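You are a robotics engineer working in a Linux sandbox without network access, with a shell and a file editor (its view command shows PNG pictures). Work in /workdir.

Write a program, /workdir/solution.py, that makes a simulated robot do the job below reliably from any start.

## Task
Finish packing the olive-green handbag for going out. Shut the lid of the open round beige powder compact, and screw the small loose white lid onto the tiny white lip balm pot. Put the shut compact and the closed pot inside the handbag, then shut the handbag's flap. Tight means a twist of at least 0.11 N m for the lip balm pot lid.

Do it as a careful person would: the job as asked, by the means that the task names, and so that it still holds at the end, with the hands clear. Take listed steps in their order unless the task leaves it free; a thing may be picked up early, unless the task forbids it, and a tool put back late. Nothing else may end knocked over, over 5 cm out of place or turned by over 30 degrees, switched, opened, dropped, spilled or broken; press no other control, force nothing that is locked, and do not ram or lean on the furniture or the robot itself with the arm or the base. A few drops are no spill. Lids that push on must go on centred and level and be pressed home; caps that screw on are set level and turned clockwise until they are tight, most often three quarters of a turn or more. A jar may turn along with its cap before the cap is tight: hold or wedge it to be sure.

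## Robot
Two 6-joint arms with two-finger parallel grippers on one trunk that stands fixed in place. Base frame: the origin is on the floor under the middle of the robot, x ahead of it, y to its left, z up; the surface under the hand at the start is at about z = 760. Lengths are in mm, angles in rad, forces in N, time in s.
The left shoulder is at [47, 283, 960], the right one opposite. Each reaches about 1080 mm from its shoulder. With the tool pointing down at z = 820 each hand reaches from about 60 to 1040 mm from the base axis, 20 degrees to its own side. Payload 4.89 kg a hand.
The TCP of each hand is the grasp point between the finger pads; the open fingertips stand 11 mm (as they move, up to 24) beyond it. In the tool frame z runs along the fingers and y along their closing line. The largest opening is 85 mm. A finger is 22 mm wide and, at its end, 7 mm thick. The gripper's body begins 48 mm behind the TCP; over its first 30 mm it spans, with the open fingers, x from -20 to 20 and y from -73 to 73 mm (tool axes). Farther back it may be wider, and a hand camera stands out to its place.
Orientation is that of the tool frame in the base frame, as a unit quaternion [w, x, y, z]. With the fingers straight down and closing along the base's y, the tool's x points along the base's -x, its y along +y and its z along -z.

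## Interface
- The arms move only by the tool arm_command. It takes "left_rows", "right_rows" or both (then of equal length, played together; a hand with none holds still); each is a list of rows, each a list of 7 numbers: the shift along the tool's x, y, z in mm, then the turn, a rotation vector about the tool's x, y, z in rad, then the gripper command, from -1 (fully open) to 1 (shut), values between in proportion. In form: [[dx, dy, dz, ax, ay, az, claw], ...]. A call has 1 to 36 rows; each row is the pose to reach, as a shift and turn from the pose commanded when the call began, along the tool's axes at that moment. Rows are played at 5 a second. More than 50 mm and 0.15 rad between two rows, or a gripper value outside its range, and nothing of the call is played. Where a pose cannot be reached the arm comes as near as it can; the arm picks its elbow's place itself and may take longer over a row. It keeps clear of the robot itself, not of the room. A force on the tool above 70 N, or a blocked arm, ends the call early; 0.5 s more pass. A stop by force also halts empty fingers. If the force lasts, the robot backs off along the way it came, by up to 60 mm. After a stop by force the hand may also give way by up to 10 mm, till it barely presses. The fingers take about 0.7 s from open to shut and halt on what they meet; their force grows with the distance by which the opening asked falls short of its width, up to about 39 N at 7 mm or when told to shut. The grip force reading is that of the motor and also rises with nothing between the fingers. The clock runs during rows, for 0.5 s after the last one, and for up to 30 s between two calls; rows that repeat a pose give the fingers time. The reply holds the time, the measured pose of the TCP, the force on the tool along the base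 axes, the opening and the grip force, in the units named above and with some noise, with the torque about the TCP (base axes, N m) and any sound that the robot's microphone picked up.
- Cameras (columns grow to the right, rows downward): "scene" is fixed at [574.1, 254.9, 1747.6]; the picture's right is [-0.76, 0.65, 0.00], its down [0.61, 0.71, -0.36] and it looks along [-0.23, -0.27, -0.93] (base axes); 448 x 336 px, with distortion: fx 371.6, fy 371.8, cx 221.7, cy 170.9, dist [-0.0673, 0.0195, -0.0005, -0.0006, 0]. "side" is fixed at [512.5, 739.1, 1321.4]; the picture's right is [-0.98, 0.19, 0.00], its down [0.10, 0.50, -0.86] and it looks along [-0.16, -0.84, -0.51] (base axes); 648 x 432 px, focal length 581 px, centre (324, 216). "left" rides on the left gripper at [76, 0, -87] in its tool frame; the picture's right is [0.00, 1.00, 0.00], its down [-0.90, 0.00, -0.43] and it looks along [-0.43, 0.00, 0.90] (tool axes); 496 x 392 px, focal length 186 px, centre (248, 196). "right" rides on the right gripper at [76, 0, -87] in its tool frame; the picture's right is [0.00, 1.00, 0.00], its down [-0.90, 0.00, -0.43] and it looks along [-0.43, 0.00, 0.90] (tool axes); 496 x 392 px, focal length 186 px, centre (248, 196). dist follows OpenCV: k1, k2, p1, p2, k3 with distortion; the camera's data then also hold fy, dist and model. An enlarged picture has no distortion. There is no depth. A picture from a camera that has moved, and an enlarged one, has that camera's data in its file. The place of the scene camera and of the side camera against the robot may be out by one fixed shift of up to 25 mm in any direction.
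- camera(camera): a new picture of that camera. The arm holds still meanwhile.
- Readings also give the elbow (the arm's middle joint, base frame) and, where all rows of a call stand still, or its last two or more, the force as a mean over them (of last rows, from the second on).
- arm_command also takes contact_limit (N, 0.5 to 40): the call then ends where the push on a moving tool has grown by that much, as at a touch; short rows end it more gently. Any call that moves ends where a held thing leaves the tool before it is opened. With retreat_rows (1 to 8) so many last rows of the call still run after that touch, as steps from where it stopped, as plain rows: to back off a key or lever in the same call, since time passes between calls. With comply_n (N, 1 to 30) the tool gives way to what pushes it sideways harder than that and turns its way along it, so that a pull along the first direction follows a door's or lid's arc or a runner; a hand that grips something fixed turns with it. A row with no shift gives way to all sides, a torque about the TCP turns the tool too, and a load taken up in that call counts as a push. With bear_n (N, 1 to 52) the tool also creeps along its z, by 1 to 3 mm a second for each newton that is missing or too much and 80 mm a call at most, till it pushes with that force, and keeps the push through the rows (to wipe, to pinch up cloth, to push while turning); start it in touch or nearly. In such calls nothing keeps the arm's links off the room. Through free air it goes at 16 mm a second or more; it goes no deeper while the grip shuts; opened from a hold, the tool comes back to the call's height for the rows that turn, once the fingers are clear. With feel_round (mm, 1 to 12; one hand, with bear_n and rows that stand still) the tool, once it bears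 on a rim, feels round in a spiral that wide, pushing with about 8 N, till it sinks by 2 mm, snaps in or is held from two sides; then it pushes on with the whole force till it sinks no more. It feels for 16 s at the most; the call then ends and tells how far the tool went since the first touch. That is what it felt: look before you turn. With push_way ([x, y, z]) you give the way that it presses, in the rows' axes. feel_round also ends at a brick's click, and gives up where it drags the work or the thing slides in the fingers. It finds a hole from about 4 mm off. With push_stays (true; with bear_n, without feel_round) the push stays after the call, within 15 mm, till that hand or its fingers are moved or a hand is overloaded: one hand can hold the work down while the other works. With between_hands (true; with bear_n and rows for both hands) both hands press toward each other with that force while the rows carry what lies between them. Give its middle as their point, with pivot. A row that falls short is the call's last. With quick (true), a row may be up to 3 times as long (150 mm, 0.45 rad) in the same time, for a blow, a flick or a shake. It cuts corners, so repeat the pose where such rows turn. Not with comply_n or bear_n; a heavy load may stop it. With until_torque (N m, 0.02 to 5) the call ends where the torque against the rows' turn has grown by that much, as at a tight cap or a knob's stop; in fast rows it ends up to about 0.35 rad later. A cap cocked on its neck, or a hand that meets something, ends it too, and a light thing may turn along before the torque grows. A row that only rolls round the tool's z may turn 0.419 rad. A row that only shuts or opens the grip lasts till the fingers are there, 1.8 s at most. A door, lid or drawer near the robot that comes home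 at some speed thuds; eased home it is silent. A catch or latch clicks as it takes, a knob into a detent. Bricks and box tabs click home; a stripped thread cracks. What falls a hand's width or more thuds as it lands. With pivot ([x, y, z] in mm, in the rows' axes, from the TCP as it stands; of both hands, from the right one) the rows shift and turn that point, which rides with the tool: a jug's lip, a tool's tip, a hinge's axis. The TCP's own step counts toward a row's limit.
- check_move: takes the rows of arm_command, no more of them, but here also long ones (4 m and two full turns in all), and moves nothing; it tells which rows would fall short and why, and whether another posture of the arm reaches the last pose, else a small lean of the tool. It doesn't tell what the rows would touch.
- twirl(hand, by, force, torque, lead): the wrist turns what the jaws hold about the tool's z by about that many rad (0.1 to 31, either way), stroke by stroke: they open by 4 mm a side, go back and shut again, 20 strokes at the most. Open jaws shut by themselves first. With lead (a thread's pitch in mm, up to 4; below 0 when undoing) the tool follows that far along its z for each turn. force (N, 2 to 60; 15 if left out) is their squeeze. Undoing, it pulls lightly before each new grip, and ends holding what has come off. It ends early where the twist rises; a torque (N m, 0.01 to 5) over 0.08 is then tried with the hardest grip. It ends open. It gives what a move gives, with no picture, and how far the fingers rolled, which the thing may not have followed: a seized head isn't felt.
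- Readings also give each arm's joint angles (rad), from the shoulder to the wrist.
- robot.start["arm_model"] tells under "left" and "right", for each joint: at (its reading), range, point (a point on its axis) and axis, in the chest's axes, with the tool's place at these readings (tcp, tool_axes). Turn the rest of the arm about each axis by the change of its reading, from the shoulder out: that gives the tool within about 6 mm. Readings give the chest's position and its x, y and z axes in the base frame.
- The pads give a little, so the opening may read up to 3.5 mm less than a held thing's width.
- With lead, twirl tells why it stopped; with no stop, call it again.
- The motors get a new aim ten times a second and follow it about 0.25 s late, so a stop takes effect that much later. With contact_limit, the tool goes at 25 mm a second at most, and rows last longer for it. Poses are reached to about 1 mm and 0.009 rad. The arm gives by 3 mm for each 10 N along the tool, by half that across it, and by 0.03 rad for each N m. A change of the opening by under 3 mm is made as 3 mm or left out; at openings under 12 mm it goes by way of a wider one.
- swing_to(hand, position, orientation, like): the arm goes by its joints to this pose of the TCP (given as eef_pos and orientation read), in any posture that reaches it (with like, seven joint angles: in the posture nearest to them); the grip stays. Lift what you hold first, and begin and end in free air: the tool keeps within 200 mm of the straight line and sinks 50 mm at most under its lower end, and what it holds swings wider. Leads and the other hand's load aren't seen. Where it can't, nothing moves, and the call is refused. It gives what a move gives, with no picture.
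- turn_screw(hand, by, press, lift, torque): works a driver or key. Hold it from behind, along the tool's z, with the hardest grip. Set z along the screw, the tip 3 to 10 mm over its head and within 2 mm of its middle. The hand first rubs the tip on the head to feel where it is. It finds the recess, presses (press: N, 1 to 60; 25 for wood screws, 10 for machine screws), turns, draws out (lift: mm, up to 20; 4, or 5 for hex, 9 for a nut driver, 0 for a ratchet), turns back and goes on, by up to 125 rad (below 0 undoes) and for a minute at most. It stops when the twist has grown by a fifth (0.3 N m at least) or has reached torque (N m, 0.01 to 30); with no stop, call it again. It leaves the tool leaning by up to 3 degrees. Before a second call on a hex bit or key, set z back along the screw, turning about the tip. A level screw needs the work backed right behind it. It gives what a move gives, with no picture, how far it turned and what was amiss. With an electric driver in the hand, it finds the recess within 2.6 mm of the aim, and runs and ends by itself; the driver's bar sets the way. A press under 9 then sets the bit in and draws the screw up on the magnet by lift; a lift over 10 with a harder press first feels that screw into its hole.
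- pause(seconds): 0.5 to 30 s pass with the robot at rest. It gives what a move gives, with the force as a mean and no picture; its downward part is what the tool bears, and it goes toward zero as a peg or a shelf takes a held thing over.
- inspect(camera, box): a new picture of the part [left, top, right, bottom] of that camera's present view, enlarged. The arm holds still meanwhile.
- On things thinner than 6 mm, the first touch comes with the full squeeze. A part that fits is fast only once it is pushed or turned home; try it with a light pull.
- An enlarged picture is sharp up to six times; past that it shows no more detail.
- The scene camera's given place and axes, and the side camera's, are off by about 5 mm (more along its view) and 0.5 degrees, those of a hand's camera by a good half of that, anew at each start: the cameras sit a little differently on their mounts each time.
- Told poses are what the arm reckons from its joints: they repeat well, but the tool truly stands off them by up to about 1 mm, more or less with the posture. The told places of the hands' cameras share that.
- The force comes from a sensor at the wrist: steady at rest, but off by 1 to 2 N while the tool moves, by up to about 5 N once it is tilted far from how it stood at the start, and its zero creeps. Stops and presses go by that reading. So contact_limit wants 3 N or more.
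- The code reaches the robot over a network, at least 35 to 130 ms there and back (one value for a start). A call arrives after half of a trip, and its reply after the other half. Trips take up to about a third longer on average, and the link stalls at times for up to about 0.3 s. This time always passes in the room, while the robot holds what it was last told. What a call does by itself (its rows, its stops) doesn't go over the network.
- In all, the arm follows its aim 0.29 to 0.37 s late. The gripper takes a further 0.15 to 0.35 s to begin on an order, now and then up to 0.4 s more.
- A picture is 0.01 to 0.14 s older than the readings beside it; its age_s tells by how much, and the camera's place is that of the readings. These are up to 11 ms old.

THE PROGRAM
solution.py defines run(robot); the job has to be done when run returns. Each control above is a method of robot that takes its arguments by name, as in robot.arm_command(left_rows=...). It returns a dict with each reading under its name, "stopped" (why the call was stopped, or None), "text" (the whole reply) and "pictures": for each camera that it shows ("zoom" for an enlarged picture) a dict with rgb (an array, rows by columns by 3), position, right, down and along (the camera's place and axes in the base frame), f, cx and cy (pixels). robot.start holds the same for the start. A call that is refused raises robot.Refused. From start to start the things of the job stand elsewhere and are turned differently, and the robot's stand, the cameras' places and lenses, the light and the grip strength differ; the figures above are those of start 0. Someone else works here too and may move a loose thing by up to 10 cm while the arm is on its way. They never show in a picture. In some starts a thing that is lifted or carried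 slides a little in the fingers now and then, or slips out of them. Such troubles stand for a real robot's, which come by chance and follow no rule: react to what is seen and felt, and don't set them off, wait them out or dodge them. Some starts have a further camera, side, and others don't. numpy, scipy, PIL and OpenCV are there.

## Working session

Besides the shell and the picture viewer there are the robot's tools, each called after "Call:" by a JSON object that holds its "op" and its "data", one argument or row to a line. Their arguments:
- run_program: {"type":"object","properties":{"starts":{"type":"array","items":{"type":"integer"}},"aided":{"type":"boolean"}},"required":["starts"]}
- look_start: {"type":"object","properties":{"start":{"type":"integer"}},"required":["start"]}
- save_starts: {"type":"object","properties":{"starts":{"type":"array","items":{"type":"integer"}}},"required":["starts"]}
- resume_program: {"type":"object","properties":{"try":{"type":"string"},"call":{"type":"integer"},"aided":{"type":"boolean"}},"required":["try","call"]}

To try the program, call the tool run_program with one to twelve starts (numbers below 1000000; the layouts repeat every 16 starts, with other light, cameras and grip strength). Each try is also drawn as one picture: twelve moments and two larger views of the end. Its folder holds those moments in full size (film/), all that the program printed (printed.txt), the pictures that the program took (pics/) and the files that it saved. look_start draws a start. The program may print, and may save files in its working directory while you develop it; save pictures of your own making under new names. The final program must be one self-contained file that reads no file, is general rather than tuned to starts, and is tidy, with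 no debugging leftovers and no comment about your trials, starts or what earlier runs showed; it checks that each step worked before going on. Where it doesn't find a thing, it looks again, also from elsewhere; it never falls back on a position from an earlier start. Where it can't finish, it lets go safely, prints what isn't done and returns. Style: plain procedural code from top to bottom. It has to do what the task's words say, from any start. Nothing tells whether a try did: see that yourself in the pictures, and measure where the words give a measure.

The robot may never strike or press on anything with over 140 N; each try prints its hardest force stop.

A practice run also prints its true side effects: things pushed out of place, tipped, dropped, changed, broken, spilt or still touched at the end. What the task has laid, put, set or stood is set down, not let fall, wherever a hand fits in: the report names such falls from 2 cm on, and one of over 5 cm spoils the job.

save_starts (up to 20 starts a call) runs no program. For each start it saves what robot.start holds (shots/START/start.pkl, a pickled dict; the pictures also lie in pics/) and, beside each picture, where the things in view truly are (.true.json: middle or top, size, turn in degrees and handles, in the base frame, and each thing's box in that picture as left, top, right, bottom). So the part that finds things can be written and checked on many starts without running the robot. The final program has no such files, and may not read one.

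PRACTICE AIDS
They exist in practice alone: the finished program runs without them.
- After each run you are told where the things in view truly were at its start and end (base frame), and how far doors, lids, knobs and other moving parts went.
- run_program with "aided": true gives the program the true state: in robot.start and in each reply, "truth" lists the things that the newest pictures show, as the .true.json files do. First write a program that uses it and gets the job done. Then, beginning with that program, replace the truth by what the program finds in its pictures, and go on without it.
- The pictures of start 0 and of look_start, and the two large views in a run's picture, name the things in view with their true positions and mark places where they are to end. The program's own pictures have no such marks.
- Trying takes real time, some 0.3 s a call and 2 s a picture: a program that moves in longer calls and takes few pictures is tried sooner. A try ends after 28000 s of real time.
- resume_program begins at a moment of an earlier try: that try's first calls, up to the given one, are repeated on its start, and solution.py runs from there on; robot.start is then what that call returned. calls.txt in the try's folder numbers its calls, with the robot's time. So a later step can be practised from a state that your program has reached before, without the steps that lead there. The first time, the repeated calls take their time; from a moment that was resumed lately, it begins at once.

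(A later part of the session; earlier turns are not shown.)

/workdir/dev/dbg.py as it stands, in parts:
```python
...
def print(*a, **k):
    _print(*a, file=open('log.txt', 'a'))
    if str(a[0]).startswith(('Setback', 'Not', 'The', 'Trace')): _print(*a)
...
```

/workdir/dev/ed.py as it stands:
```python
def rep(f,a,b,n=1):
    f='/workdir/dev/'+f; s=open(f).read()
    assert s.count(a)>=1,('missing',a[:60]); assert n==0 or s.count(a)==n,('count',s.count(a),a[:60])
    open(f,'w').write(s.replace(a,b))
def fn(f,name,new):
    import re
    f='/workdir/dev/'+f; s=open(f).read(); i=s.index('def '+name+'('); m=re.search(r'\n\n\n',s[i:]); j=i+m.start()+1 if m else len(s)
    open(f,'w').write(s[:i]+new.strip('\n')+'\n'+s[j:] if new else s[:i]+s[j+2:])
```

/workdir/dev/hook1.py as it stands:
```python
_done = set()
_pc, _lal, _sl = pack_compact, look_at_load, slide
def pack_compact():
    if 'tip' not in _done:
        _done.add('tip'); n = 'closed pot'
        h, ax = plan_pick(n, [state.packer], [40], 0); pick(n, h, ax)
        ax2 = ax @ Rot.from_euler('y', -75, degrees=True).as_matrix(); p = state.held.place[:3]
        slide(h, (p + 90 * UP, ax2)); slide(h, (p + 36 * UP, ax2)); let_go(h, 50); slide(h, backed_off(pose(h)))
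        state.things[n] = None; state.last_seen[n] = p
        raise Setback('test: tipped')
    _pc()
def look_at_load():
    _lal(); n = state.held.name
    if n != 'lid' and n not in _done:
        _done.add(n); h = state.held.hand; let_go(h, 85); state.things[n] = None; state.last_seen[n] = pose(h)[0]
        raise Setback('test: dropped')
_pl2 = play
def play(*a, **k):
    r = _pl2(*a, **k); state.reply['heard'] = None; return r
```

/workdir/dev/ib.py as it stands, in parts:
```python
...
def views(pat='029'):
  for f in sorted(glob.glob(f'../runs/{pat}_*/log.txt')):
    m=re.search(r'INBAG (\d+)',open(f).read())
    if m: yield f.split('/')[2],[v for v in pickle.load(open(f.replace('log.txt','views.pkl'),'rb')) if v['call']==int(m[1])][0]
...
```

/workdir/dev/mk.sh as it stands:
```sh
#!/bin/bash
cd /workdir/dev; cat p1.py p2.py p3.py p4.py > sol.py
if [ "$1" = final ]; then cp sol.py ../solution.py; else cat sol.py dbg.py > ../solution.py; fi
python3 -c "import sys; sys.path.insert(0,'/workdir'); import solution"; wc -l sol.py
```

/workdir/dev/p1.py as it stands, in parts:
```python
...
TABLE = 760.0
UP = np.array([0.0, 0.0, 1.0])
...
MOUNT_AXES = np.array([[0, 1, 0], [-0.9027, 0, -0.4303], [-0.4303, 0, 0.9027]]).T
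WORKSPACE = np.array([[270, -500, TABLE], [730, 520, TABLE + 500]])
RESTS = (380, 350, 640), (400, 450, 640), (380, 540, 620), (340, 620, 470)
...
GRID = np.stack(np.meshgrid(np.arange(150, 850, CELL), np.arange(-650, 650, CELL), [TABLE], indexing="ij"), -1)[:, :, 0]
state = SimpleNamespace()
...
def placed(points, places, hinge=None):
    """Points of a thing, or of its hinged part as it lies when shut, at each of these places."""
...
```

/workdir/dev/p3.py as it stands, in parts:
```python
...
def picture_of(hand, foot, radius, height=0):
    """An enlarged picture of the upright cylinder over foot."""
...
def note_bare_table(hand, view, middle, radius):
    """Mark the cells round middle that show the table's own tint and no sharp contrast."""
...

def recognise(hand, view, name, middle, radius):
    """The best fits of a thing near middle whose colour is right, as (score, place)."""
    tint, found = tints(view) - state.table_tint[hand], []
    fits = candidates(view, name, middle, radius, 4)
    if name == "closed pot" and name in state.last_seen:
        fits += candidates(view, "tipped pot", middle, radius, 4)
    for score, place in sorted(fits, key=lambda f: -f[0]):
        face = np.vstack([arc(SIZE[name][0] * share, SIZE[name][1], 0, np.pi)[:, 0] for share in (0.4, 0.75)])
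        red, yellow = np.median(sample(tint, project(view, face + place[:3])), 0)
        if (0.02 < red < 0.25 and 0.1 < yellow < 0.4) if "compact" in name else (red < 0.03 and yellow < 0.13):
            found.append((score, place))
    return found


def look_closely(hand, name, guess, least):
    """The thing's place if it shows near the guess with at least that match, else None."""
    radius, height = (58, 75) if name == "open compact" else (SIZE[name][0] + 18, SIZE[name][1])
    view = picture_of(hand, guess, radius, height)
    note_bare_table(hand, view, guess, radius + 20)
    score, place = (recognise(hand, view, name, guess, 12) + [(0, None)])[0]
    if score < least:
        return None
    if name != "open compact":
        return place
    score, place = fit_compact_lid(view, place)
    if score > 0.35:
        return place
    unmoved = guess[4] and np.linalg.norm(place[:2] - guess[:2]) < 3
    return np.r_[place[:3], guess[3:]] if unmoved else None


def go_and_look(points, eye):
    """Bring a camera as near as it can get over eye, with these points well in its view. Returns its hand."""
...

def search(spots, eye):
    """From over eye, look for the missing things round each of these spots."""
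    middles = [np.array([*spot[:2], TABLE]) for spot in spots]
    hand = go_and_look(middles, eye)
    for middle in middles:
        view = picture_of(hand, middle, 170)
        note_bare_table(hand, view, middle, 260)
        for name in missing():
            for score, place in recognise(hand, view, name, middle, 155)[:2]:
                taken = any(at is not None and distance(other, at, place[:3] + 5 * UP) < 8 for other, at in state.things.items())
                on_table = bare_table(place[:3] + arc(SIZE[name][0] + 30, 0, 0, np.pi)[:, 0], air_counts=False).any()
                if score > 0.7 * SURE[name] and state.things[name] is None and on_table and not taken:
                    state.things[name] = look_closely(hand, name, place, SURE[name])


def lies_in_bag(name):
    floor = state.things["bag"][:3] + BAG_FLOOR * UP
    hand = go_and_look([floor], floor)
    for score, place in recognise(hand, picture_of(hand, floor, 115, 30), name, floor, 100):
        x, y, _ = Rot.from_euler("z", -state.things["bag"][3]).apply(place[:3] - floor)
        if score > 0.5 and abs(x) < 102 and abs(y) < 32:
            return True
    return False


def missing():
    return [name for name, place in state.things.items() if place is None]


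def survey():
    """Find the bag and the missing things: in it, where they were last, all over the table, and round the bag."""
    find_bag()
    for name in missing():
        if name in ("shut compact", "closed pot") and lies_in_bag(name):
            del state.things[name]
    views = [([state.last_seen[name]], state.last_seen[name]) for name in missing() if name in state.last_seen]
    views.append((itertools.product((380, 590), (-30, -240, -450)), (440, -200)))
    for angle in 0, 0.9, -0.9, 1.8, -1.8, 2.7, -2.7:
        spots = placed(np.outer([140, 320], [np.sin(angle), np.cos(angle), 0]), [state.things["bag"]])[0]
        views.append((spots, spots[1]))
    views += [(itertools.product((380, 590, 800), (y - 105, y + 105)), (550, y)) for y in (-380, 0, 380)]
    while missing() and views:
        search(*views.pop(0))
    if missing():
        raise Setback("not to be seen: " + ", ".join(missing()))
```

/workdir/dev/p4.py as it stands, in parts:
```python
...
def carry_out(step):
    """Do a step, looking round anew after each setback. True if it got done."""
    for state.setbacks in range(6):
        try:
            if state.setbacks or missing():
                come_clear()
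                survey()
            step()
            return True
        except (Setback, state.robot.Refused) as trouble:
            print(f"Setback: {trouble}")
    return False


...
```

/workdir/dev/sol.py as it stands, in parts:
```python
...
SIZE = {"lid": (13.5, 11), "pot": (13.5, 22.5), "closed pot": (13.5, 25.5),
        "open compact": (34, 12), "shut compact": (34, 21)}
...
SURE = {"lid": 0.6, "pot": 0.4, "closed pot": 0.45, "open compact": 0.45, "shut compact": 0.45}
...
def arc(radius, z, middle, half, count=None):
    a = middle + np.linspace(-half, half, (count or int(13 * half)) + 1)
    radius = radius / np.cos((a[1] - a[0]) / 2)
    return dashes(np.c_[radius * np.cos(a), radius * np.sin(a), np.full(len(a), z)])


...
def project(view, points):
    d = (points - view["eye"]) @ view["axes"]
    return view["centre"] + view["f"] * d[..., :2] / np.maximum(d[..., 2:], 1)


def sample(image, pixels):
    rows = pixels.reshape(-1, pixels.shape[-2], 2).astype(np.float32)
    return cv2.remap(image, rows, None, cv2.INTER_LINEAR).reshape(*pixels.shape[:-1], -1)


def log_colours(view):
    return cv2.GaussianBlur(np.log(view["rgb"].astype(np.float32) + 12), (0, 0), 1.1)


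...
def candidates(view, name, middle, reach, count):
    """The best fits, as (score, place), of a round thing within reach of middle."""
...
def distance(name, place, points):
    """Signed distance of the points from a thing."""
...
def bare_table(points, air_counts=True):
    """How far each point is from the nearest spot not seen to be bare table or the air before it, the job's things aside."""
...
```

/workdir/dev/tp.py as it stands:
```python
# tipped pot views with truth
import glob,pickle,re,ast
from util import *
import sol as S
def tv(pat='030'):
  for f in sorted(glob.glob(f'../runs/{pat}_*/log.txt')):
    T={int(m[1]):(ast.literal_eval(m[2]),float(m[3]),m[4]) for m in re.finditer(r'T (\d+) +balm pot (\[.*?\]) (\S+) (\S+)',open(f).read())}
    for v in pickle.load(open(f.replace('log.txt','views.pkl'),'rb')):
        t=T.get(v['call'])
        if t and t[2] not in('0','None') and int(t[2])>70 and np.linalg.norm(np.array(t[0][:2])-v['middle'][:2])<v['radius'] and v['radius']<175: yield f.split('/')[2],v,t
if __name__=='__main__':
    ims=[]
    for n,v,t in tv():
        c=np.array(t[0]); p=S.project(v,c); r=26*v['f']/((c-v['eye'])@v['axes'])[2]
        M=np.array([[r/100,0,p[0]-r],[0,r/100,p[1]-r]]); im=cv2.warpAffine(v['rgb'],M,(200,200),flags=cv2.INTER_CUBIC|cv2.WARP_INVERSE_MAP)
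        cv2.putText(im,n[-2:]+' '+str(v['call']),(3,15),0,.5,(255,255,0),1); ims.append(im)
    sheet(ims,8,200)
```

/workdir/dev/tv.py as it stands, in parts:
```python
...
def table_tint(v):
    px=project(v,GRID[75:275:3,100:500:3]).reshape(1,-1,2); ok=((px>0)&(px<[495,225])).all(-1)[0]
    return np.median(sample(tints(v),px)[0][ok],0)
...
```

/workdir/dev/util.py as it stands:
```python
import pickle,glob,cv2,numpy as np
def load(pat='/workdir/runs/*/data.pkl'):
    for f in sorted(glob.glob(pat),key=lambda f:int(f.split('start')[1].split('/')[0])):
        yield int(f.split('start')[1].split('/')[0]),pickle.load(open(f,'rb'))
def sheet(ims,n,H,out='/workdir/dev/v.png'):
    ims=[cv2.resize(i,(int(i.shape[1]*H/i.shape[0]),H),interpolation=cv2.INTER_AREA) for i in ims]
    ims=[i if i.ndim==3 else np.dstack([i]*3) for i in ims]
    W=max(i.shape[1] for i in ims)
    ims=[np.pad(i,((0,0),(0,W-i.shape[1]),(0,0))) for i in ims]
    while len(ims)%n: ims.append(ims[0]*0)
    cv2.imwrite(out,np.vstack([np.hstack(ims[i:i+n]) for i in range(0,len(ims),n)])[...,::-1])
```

```bash
cd /workdir/dev; python3 - <<'EOF'
from ed import rep
rep('p3.py','fits += candidates(view, "tipped pot", middle, radius, 4)','fits += [(0.85 * score, place) for score, place in candidates(view, "tipped pot", middle, radius, 4)]')
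rep('p3.py','if score > 0.5 and abs(x) < 102','if score > SURE[name] and abs(x) < 102')
EOF
./mk.sh; cat > fp.py <<'EOF'
# all candidates of every name in all search views: list those far from the known true things
import glob,pickle,re,sys,collections
from util import *
import sol as S
st=S.state; st.last_seen={'closed pot':0}; R=[]
for f in sorted(sum([glob.glob(f'../runs/{p}_*/views.pkl') for p in sys.argv[2:]],[])):
    V=pickle.load(open(f,'rb'))
    known=[p[:2] for v in V for k,p in v['things'].items() if p is not None and k!='bag']
    for v in V:
        if v['radius']!=170: continue
        st.table_tint={'h':v['tint']}; g=S.log_colours(v).mean(2)
        for name in S.SIZE:
            for s,p in S.recognise('h',v,name,v['middle'],155)[:2]:
                if s>0.7*S.SURE[name]:
                    r,h=S.SIZE[name]; face=np.vstack([S.arc(r*k,h,0,np.pi)[:,0] for k in(.4,.75)]); ring=S.arc(r+15,0,0,np.pi)[:,0]
                    li=np.median(S.sample(g,S.project(v,face+p[:3])))-np.median(S.sample(g,S.project(v,ring+p[:3])))
                    c=S.project(v,p[:3]); rr=(r+22)*v['f']/((p[:3]-v['eye'])@v['axes'])[2]
                    im=cv2.warpAffine(v['rgb'],np.array([[rr/60,0,c[0]-rr],[0,rr/60,c[1]-rr]]),(120,120),flags=cv2.INTER_CUBIC|cv2.WARP_INVERSE_MAP)
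                    R.append((name,s,min(np.linalg.norm(k-p[:2]) for k in known),li,p,f.split('/')[2],im))
pickle.dump(R,open(sys.argv[1],'wb'))
EOF
export OMP_NUM_THREADS=1; (python3 fp.py fp1.pkl 029 & python3 fp.py fp2.pkl 030 023; wait); cat > t.py <<'EOF'
from util import *
R=pickle.load(open('fp1.pkl','rb'))+pickle.load(open('fp2.pkl','rb')); ims=[]
for n in 'lid','pot','closed pot','open compact','shut compact':
    F=sorted([r for r in R if r[0]==n and r[2]>25 and r[4][0]>230],key=lambda r:-r[1]); T=[r for r in R if r[0]==n and r[2]<2 and r[1]>.4]
    print(n,len(F),'true light',np.percentile([r[3] for r in T],[0,10,50,100]).round(2))
    for r in (F+[None]*12)[:12]:
        im=r[6].copy() if r else np.zeros((120,120,3),np.uint8)
        if r: cv2.putText(im,'%.2f %.1f'%(r[1],r[3]),(2,12),0,.45,(255,255,0),1)
        ims.append(im)
sheet(ims,12,120)
EOF
python3 t.py
```

```text
1107 sol.py
lid 6 true light [-0.2  -0.11  0.12  0.31]
pot 85 true light [-0.38 -0.33 -0.11 -0.  ]
closed pot 211 true light [-0.15 -0.14 -0.09  0.22]
open compact 5 true light [-0.21 -0.18 -0.12 -0.01]
shut compact 34 true light [-0.19 -0.16 -0.14 -0.09]
```

View /workdir/dev/v.png

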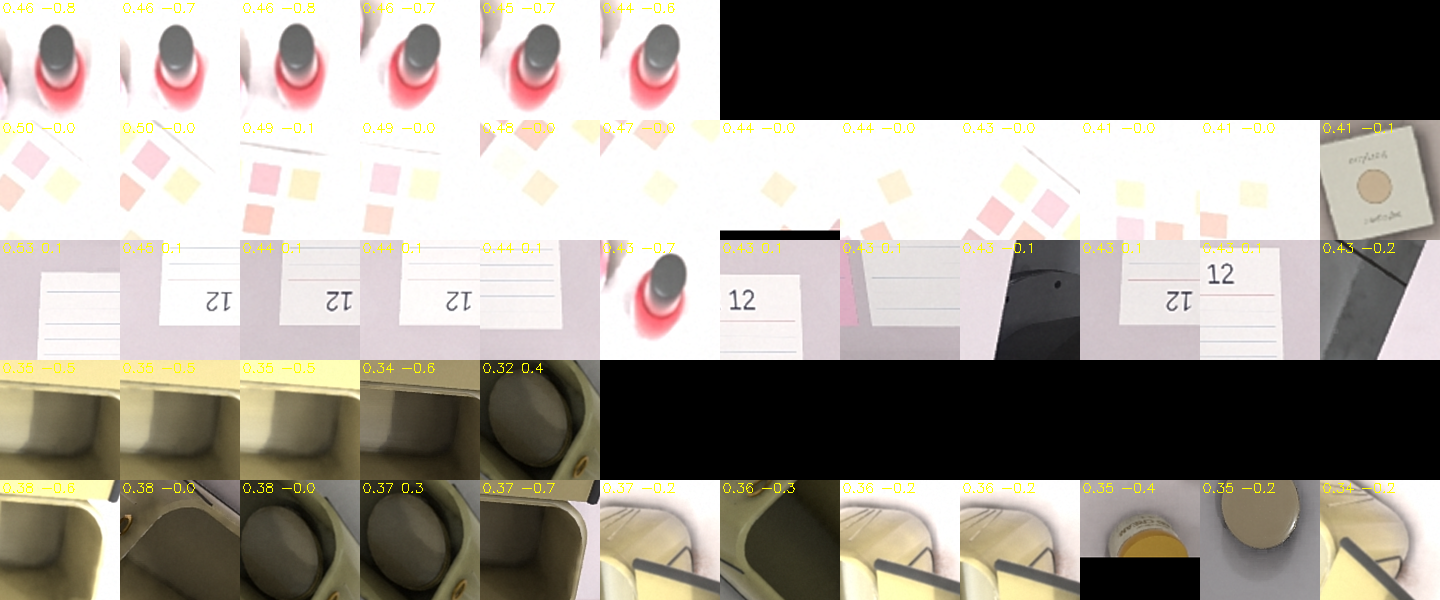

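```bash
cd /workdir/dev; cat > e5.py <<'EOF'
from ed import rep,fn
fn('p3.py','recognise','''
def recognise(hand, view, name, middle, radius):
    """The best fits of a thing near middle whose colour is right, as (score, place)."""
    colours = log_colours(view)

    def colour(points):
        return np.median(sample(colours, project(view, points.reshape(-1, 3))), 0)

    found = []
    for score, place in candidates(view, name, middle, radius, 4):
        face = np.vstack([arc(SIZE[name][0] * share, SIZE[name][1], 0, np.pi) for share in (0.4, 0.75)])
        red, yellow = -np.diff(colour(face + place[:3])) - state.table_tint[hand]
        if (0.02 < red < 0.25 and 0.1 < yellow < 0.4) if "compact" in name else (red < 0.03 and yellow < 0.13):
            found.append((score, place))
    if name == "closed pot" and name in state.last_seen:
        for score, place in candidates(view, "tipped pot", middle, radius, 4):
            body, lid = (colour(placed(arc(13.5, z, -np.pi / 2, 0.8), [place], (0, 13.5))) for z in (-5, 7))
            if abs(lid - body)[2] > 0.2:
                found.append((0.9 * score, place))
    return sorted(found, key=lambda f: -f[0])
''')
fn('p3.py','search','''
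def search(spots, eye):
    """From over eye, look for the missing things round these spots; what isn't ringed by bare table must match better."""
    middles = [np.array([*spot[:2], TABLE]) for spot in spots]
    hand, finds = go_and_look(middles, eye), []
    for middle in middles:
        view = picture_of(hand, middle, 170)
        note_bare_table(hand, view, middle, 260)
        finds += [(score, name, place) for name in missing() for score, place in recognise(hand, view, name, middle, 155)[:2]]
    for score, name, place in sorted(finds, key=lambda find: -find[0]):
        taken = any(at is not None and distance(other, at, place[:3] + 5 * UP) < 8 for other, at in state.things.items())
        ring = bare_table(place[:3] + arc(SIZE[name][0] + 13, 0, 0, np.pi)[:, 0], air_counts=False)
        least = SURE[name] + 0.2 * (np.mean(ring > 0) < 0.15)
        if score > 0.7 * least and state.things[name] is None and place[0] > STAND_FRONT and not taken:
            state.things[name] = look_closely(hand, name, place, least)
''')
rep('p1.py','WORKSPACE =','STAND_FRONT = 215\nWORKSPACE =')
EOF
python3 e5.py; ./mk.sh; cat > t.py <<'EOF'
import glob,pickle,re,sys
from util import *
import sol as S
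st=S.state; st.last_seen={}
for f in sorted(sum([glob.glob(f'../runs/{p}_*/views.pkl') for p in sys.argv[1:]],[])):
    V=pickle.load(open(f,'rb')); st.bare=np.zeros(S.GRID.shape[:2],np.uint8); st.things={}; F=[]
    for v in [v for v in V if v['radius']==170][:6]:
        st.table_tint={'h':v['tint']}; S.note_bare_table('h',v,v['middle'],260)
        F+=[(s,n,p) for n in('open compact','pot','lid') for s,p in S.recognise('h',v,n,v['middle'],155)[:2]]
    o=[];seen=[]
    for s,n,p in sorted(F,key=lambda f:-f[0]):
        if s>.7*S.SURE[n] and not any(m==n and np.linalg.norm(q-p)<12 for m,q in seen):
            seen.append((n,p)); o.append('%s%d(%d,%d)b%d'%(n[0],s*100,*p[:2],10*np.mean(S.bare_table(p[:3]+S.arc(S.SIZE[n][0]+13,0,0,np.pi)[:,0],False)>0)))
    print(f.split('/')[2][-2:],*o[:7])
EOF
export OMP_NUM_THREADS=1; (python3 t.py 029 > m1.txt & python3 t.py 030 023 > m2.txt; wait); cat m1.txt m2.txt; for n in pot lid "open compact"; do for f in ../runs/0{23,29,30}_*/log.txt; do sed -n '1,/===== shut_c/p' $f | grep "rec $n" | sed -E 's/.*\(\(0\.([0-9]+).*/\1/' | tr '\n' '/'; echo -n ' '; done; echo; done
```

```text
1116 sol.py
39 l75(360,9)b10 l44(300,-71)b7 o43(525,-41)b9 p40(295,-69)b6 p32(634,-35)b2 p30(359,12)b10
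46 l75(409,10)b10 p61(489,-256)b10 o57(502,-5)b8 l54(487,-254)b10 p30(409,13)b10
49 l76(360,-90)b10 p53(350,-224)b10 l50(353,-223)b10 o47(403,-401)b8 p36(634,-130)b1
50 l74(360,10)b10 p64(458,-307)b10 l56(458,-304)b10 o54(414,-91)b8 p30(635,-31)b2
51 l74(309,-40)b10 l55(372,-106)b10 p52(366,-105)b10 o43(595,9)b6
58 l78(309,-87)b10 p68(422,-121)b10 o60(361,-295)b7 l51(423,-123)b10 p29(309,-93)b10
61 l78(408,-39)b10 p63(453,-76)b10 o56(498,-298)b8 l47(453,-79)b10 p29(408,-36)b10
62 l77(411,8)b10 p70(491,-257)b10 l59(490,-254)b10 o54(505,-6)b7 p30(411,12)b10
39 l73(359,9)b10 l48(300,-71)b7 o43(524,-41)b9 p39(294,-69)b6 p33(633,-35)b2
40 l77(408,-39)b10 p56(643,-203)b8 o51(586,-77)b9 l48(640,-201)b8 p28(408,-37)b10
41 l75(359,-39)b10 p63(378,-285)b10 l58(380,-283)b10 o57(504,-201)b8 p28(358,-36)b10
43 l73(310,-40)b10 l61(312,-242)b10 p56(313,-242)b10 o48(338,29)b9
44 l77(361,-38)b10 p61(363,86)b10 l54(362,88)b10 o51(330,-211)b6 p30(360,-35)b10
46 p39(721,-167)b7 p38(677,-160)b10
47 l74(311,-91)b10 o56(494,-104)b7 p48(371,-94)b9 l48(373,-96)b9 p31(314,-97)b10
48 l74(358,9)b10 o52(405,-174)b7 p47(311,-124)b10 l42(313,-125)b10 p34(632,-35)b2 p30(356,13)b10
52 l73(310,-41)b10 p60(428,-88)b10 o56(467,-195)b7 l46(432,-90)b10 p29(307,-38)b10
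53 l76(358,-40)b10 o63(488,-173)b8 p54(322,-108)b10 l47(328,-110)b10 p30(357,-37)b10
61 l77(408,-40)b10 p62(454,-76)b10 o58(498,-298)b8 l51(453,-75)b10 p32(681,-84)b2 p30(408,-37)b10
51/ 21/34/52/ 24/24/60/ 23/57/ 61/ 15/     rec pot ()/     rec pot ()/23/25/     rec pot ()/27/27/39/ 54/ 51/ 28/58/ 48/ 58/ 49/ 63/ 62/ 29/57/ 49/ 55/ 57/ 61/ 
79/ 88/ 84/ 88/ 86/ 38/77/ 86/ 77/ 89/ 87/ 81/ 89/ 94/ 87/ 85/ 84/ 82/ 89/ 89/ 
61/59/ 64/ 78/ 66/ 75/ 31/31/31/28/ 74/ 61/ 82/ 69/ 79/ 57/ 79/ 80/ 77/ 77/ 77/ 82/ 79/ 
```

```bash
cd /workdir/dev; python3 - <<'EOF'
from ed import rep
rep('p3.py','(np.mean(ring > 0) < 0.15)','(np.mean(ring > 0) < 0.35)')
rep('p3.py','key=lambda find: -find[0]):','key=lambda find: -find[0] / SURE[find[1]]):')
EOF
./mk.sh; cat > t.py <<'EOF'
from tp import *
st=S.state; st.last_seen={'closed pot':0}
for n,v,t in tv():
    if v['held']: continue
    st.table_tint={'h':v['tint']}; r={170:155,115:100}.get(v['radius'],12)
    print(*['%s%.2f d%d'%('T'*int(p[4]>1),s,np.linalg.norm(p[:2]-t[0][:2])) for s,p in S.recognise('h',v,'closed pot',v['middle'],r)[:1]],end=' | ')
EOF
python3 t.py; cat hook1.py >> ../solution.py
```

```text
1116 sol.py
T0.56 d2 | T0.62 d2 | T0.58 d1 | T0.53 d2 | T0.54 d1 | T0.60 d1 | T0.39 d2 | T0.57 d1 | T0.61 d1 | T0.56 d2 | T0.55 d2 | T0.56 d2 | T0.63 d2 | T0.65 d2 | T0.56 d1 | T0.62 d1 | T0.54 d1 | T0.71 d2 | 
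```

Call:
{"op": "run_program", "data": {
  "starts": [53,57],
  "aided": true
}}

```text
start 53: the program ran to its end; ended at 272 s after 115 calls; force stops 0; side effects: none; picture: runs/031_start53/film.png
truly, at the start (base frame, mm): beige compact lid middle [528.0, -153.0, 804.0], turned to 100.1 degrees (shut 0.0, open 120.0); lip balm pot middle [324.0, -108.0, 771.0], turned -91.0 degrees; olive handbag top [593.0, 214.0, 766.0], turned -155.0 degrees; powder compact middle [489.0, -173.0, 766.0], turned -63.0 degrees; olive handbag flap middle [637.0, 121.0, 950.0], turned to 150.0 degrees (shut 0.0, open 150.0); olive handbag middle [593.0, 214.0, 830.0], turned -155.0 degrees
truly, at the end (base frame, mm): beige compact lid middle [590.0, 213.0, 784.0], turned to -0.0 degrees (shut 0.0, open 120.0); lip balm pot middle [516.0, 201.0, 780.0], turned 89.0 degrees; olive handbag top [592.0, 216.0, 766.0], turned -155.0 degrees; powder compact middle [590.0, 213.0, 772.0], turned 6.0 degrees; olive handbag flap middle [583.0, 236.0, 889.0], turned to -0.0 degrees (shut 0.0, open 150.0)
truly, parts that move: beige compact lid turns from 0 (shut) to 120 (open) degrees: 100.1 at the start, -0 to 100.1 on the way, -0 at the end; olive handbag flap turns from 0 (shut) to 150 (open) degrees: 150 at the start, -0 to 150 on the way, -0 at the end; desk fan vanes turns from 0 (shut) to 180 (open) degrees: -0 at the start, -0 to -0 on the way, -0 at the end; nude eyeshadow palette lid turns from 0 (shut) to 120 (open) degrees: -0 at the start, -0 to -0 on the way, -0 at the end; binder clip lever turns from 0 (shut) to 41 (open) degrees: -0 at the start, -0 to -0 on the way, -0 at the end; rose eyeshadow palette lid turns from 0 (shut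) to 120 (open) degrees: -0 at the start, -0 to -0 on the way, -0 at the end; pink compact lid turns from 0 (shut) to 120 (open) degrees: -0 at the start, -0 to -0 on the way, -0 at the end; water spray bottle trigger turns from 0 (shut) to 20 (open) degrees: -0 at the start, -0 to -0 on the way, -0 at the end
Setback: test: tipped
Setback: test: dropped
Setback: test: dropped
The handbag is packed and shut.

start 57: the program ran to its end; ended at 306 s after 132 calls; force stops 0; side effects: none; picture: runs/031_start57/film.png
truly, at the start (base frame, mm): beige compact lid middle [519.0, -161.0, 804.0], turned to 100.1 degrees (shut 0.0, open 120.0); lip balm pot middle [378.0, -286.0, 771.0], turned 177.0 degrees; olive handbag top [600.0, 92.0, 766.0], turned -46.0 degrees; powder compact middle [504.0, -202.0, 766.0], turned -20.0 degrees; olive handbag flap middle [674.0, 163.0, 951.0], turned to 150.0 degrees (shut 0.0, open 150.0); olive handbag middle [600.0, 92.0, 830.0], turned -46.0 degrees; makeup brush middle [570.0, -440.0, 776.0], turned 94.0 degrees; makeup brush middle [635.0, -440.0, 776.0], turned 87.0 degrees; thin bangle middle [695.0, -295.0, 762.0], turned 120.0 degrees; nude eyeshadow palette lid middle [660.0, -190.0, 771.0], turned to -0.0 degrees (shut 0.0, open 120.0); pink compact lid middle [740.0, -385.0, 777.0], turned to -0.0 degrees (shut 0.0, open 120.0); nude eyeshadow palette middle [660.0, -190.0, 764.0], turned -98.0 degrees; lipstick cap middle [827.0, -343.0, 814.0], turned -90.0 degrees; lipstick cap middle [835.0, -301.0, 814.0], turned -90.0 degrees; powder compact middle [740.0, -385.0, 766.0], turned -95.0 degrees; lipstick cap middle [835.0, -385.0, 814.0], turned -90.0 degrees
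truly, at the end (base frame, mm): beige compact lid middle [594.0, 98.0, 783.0], turned to -0.0 degrees (shut 0.0, open 120.0); lip balm pot middle [557.0, 157.0, 781.0], turned 29.0 degrees; olive handbag top [598.0, 91.0, 766.0], turned -46.0 degrees; powder compact middle [594.0, 98.0, 772.0], turned -29.0 degrees; olive handbag flap middle [582.0, 76.0, 888.0], turned to -0.0 degrees (shut 0.0, open 150.0)
truly, parts that move: beige compact lid turns from 0 (shut) to 120 (open) degrees: 100.1 at the start, -0 to 100.1 on the way, -0 at the end; olive handbag flap turns from 0 (shut) to 150 (open) degrees: 150 at the start, -0 to 150 on the way, -0 at the end; nude eyeshadow palette lid turns from 0 (shut) to 120 (open) degrees: -0 at the start, -0 to -0 on the way, -0 at the end; pink compact lid turns from 0 (shut) to 120 (open) degrees: -0 at the start, -0 to -0 on the way, -0 at the end; binder clip lever turns from 0 (shut) to 41 (open) degrees: -0 at the start, -0 to -0 on the way, -0 at the end; rose eyeshadow palette lid turns from 0 (shut) to 120 (open) degrees: -0 at the start, -0 to -0 on the way, -0 at the end; water spray bottle trigger turns from 0 (shut) to 20 (open) degrees: -0 at the start, -0 to -0 on the way, -0 at the end; desk fan vanes turns from 0 (shut) to 180 (open) degrees: -0 at the start, -0 to -0 on the way, -0 at the end
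Setback: test: tipped
Setback: the shut compact slipped out of the fingers
Setback: test: dropped
Setback: test: dropped
The handbag is packed and shut.
```

```bash
cd /workdir/dev; sed -i 's/for state.setbacks in range(6)/for state.setbacks in range(8)/' p4.py; ./mk.sh
```

```text
1116 sol.py
```

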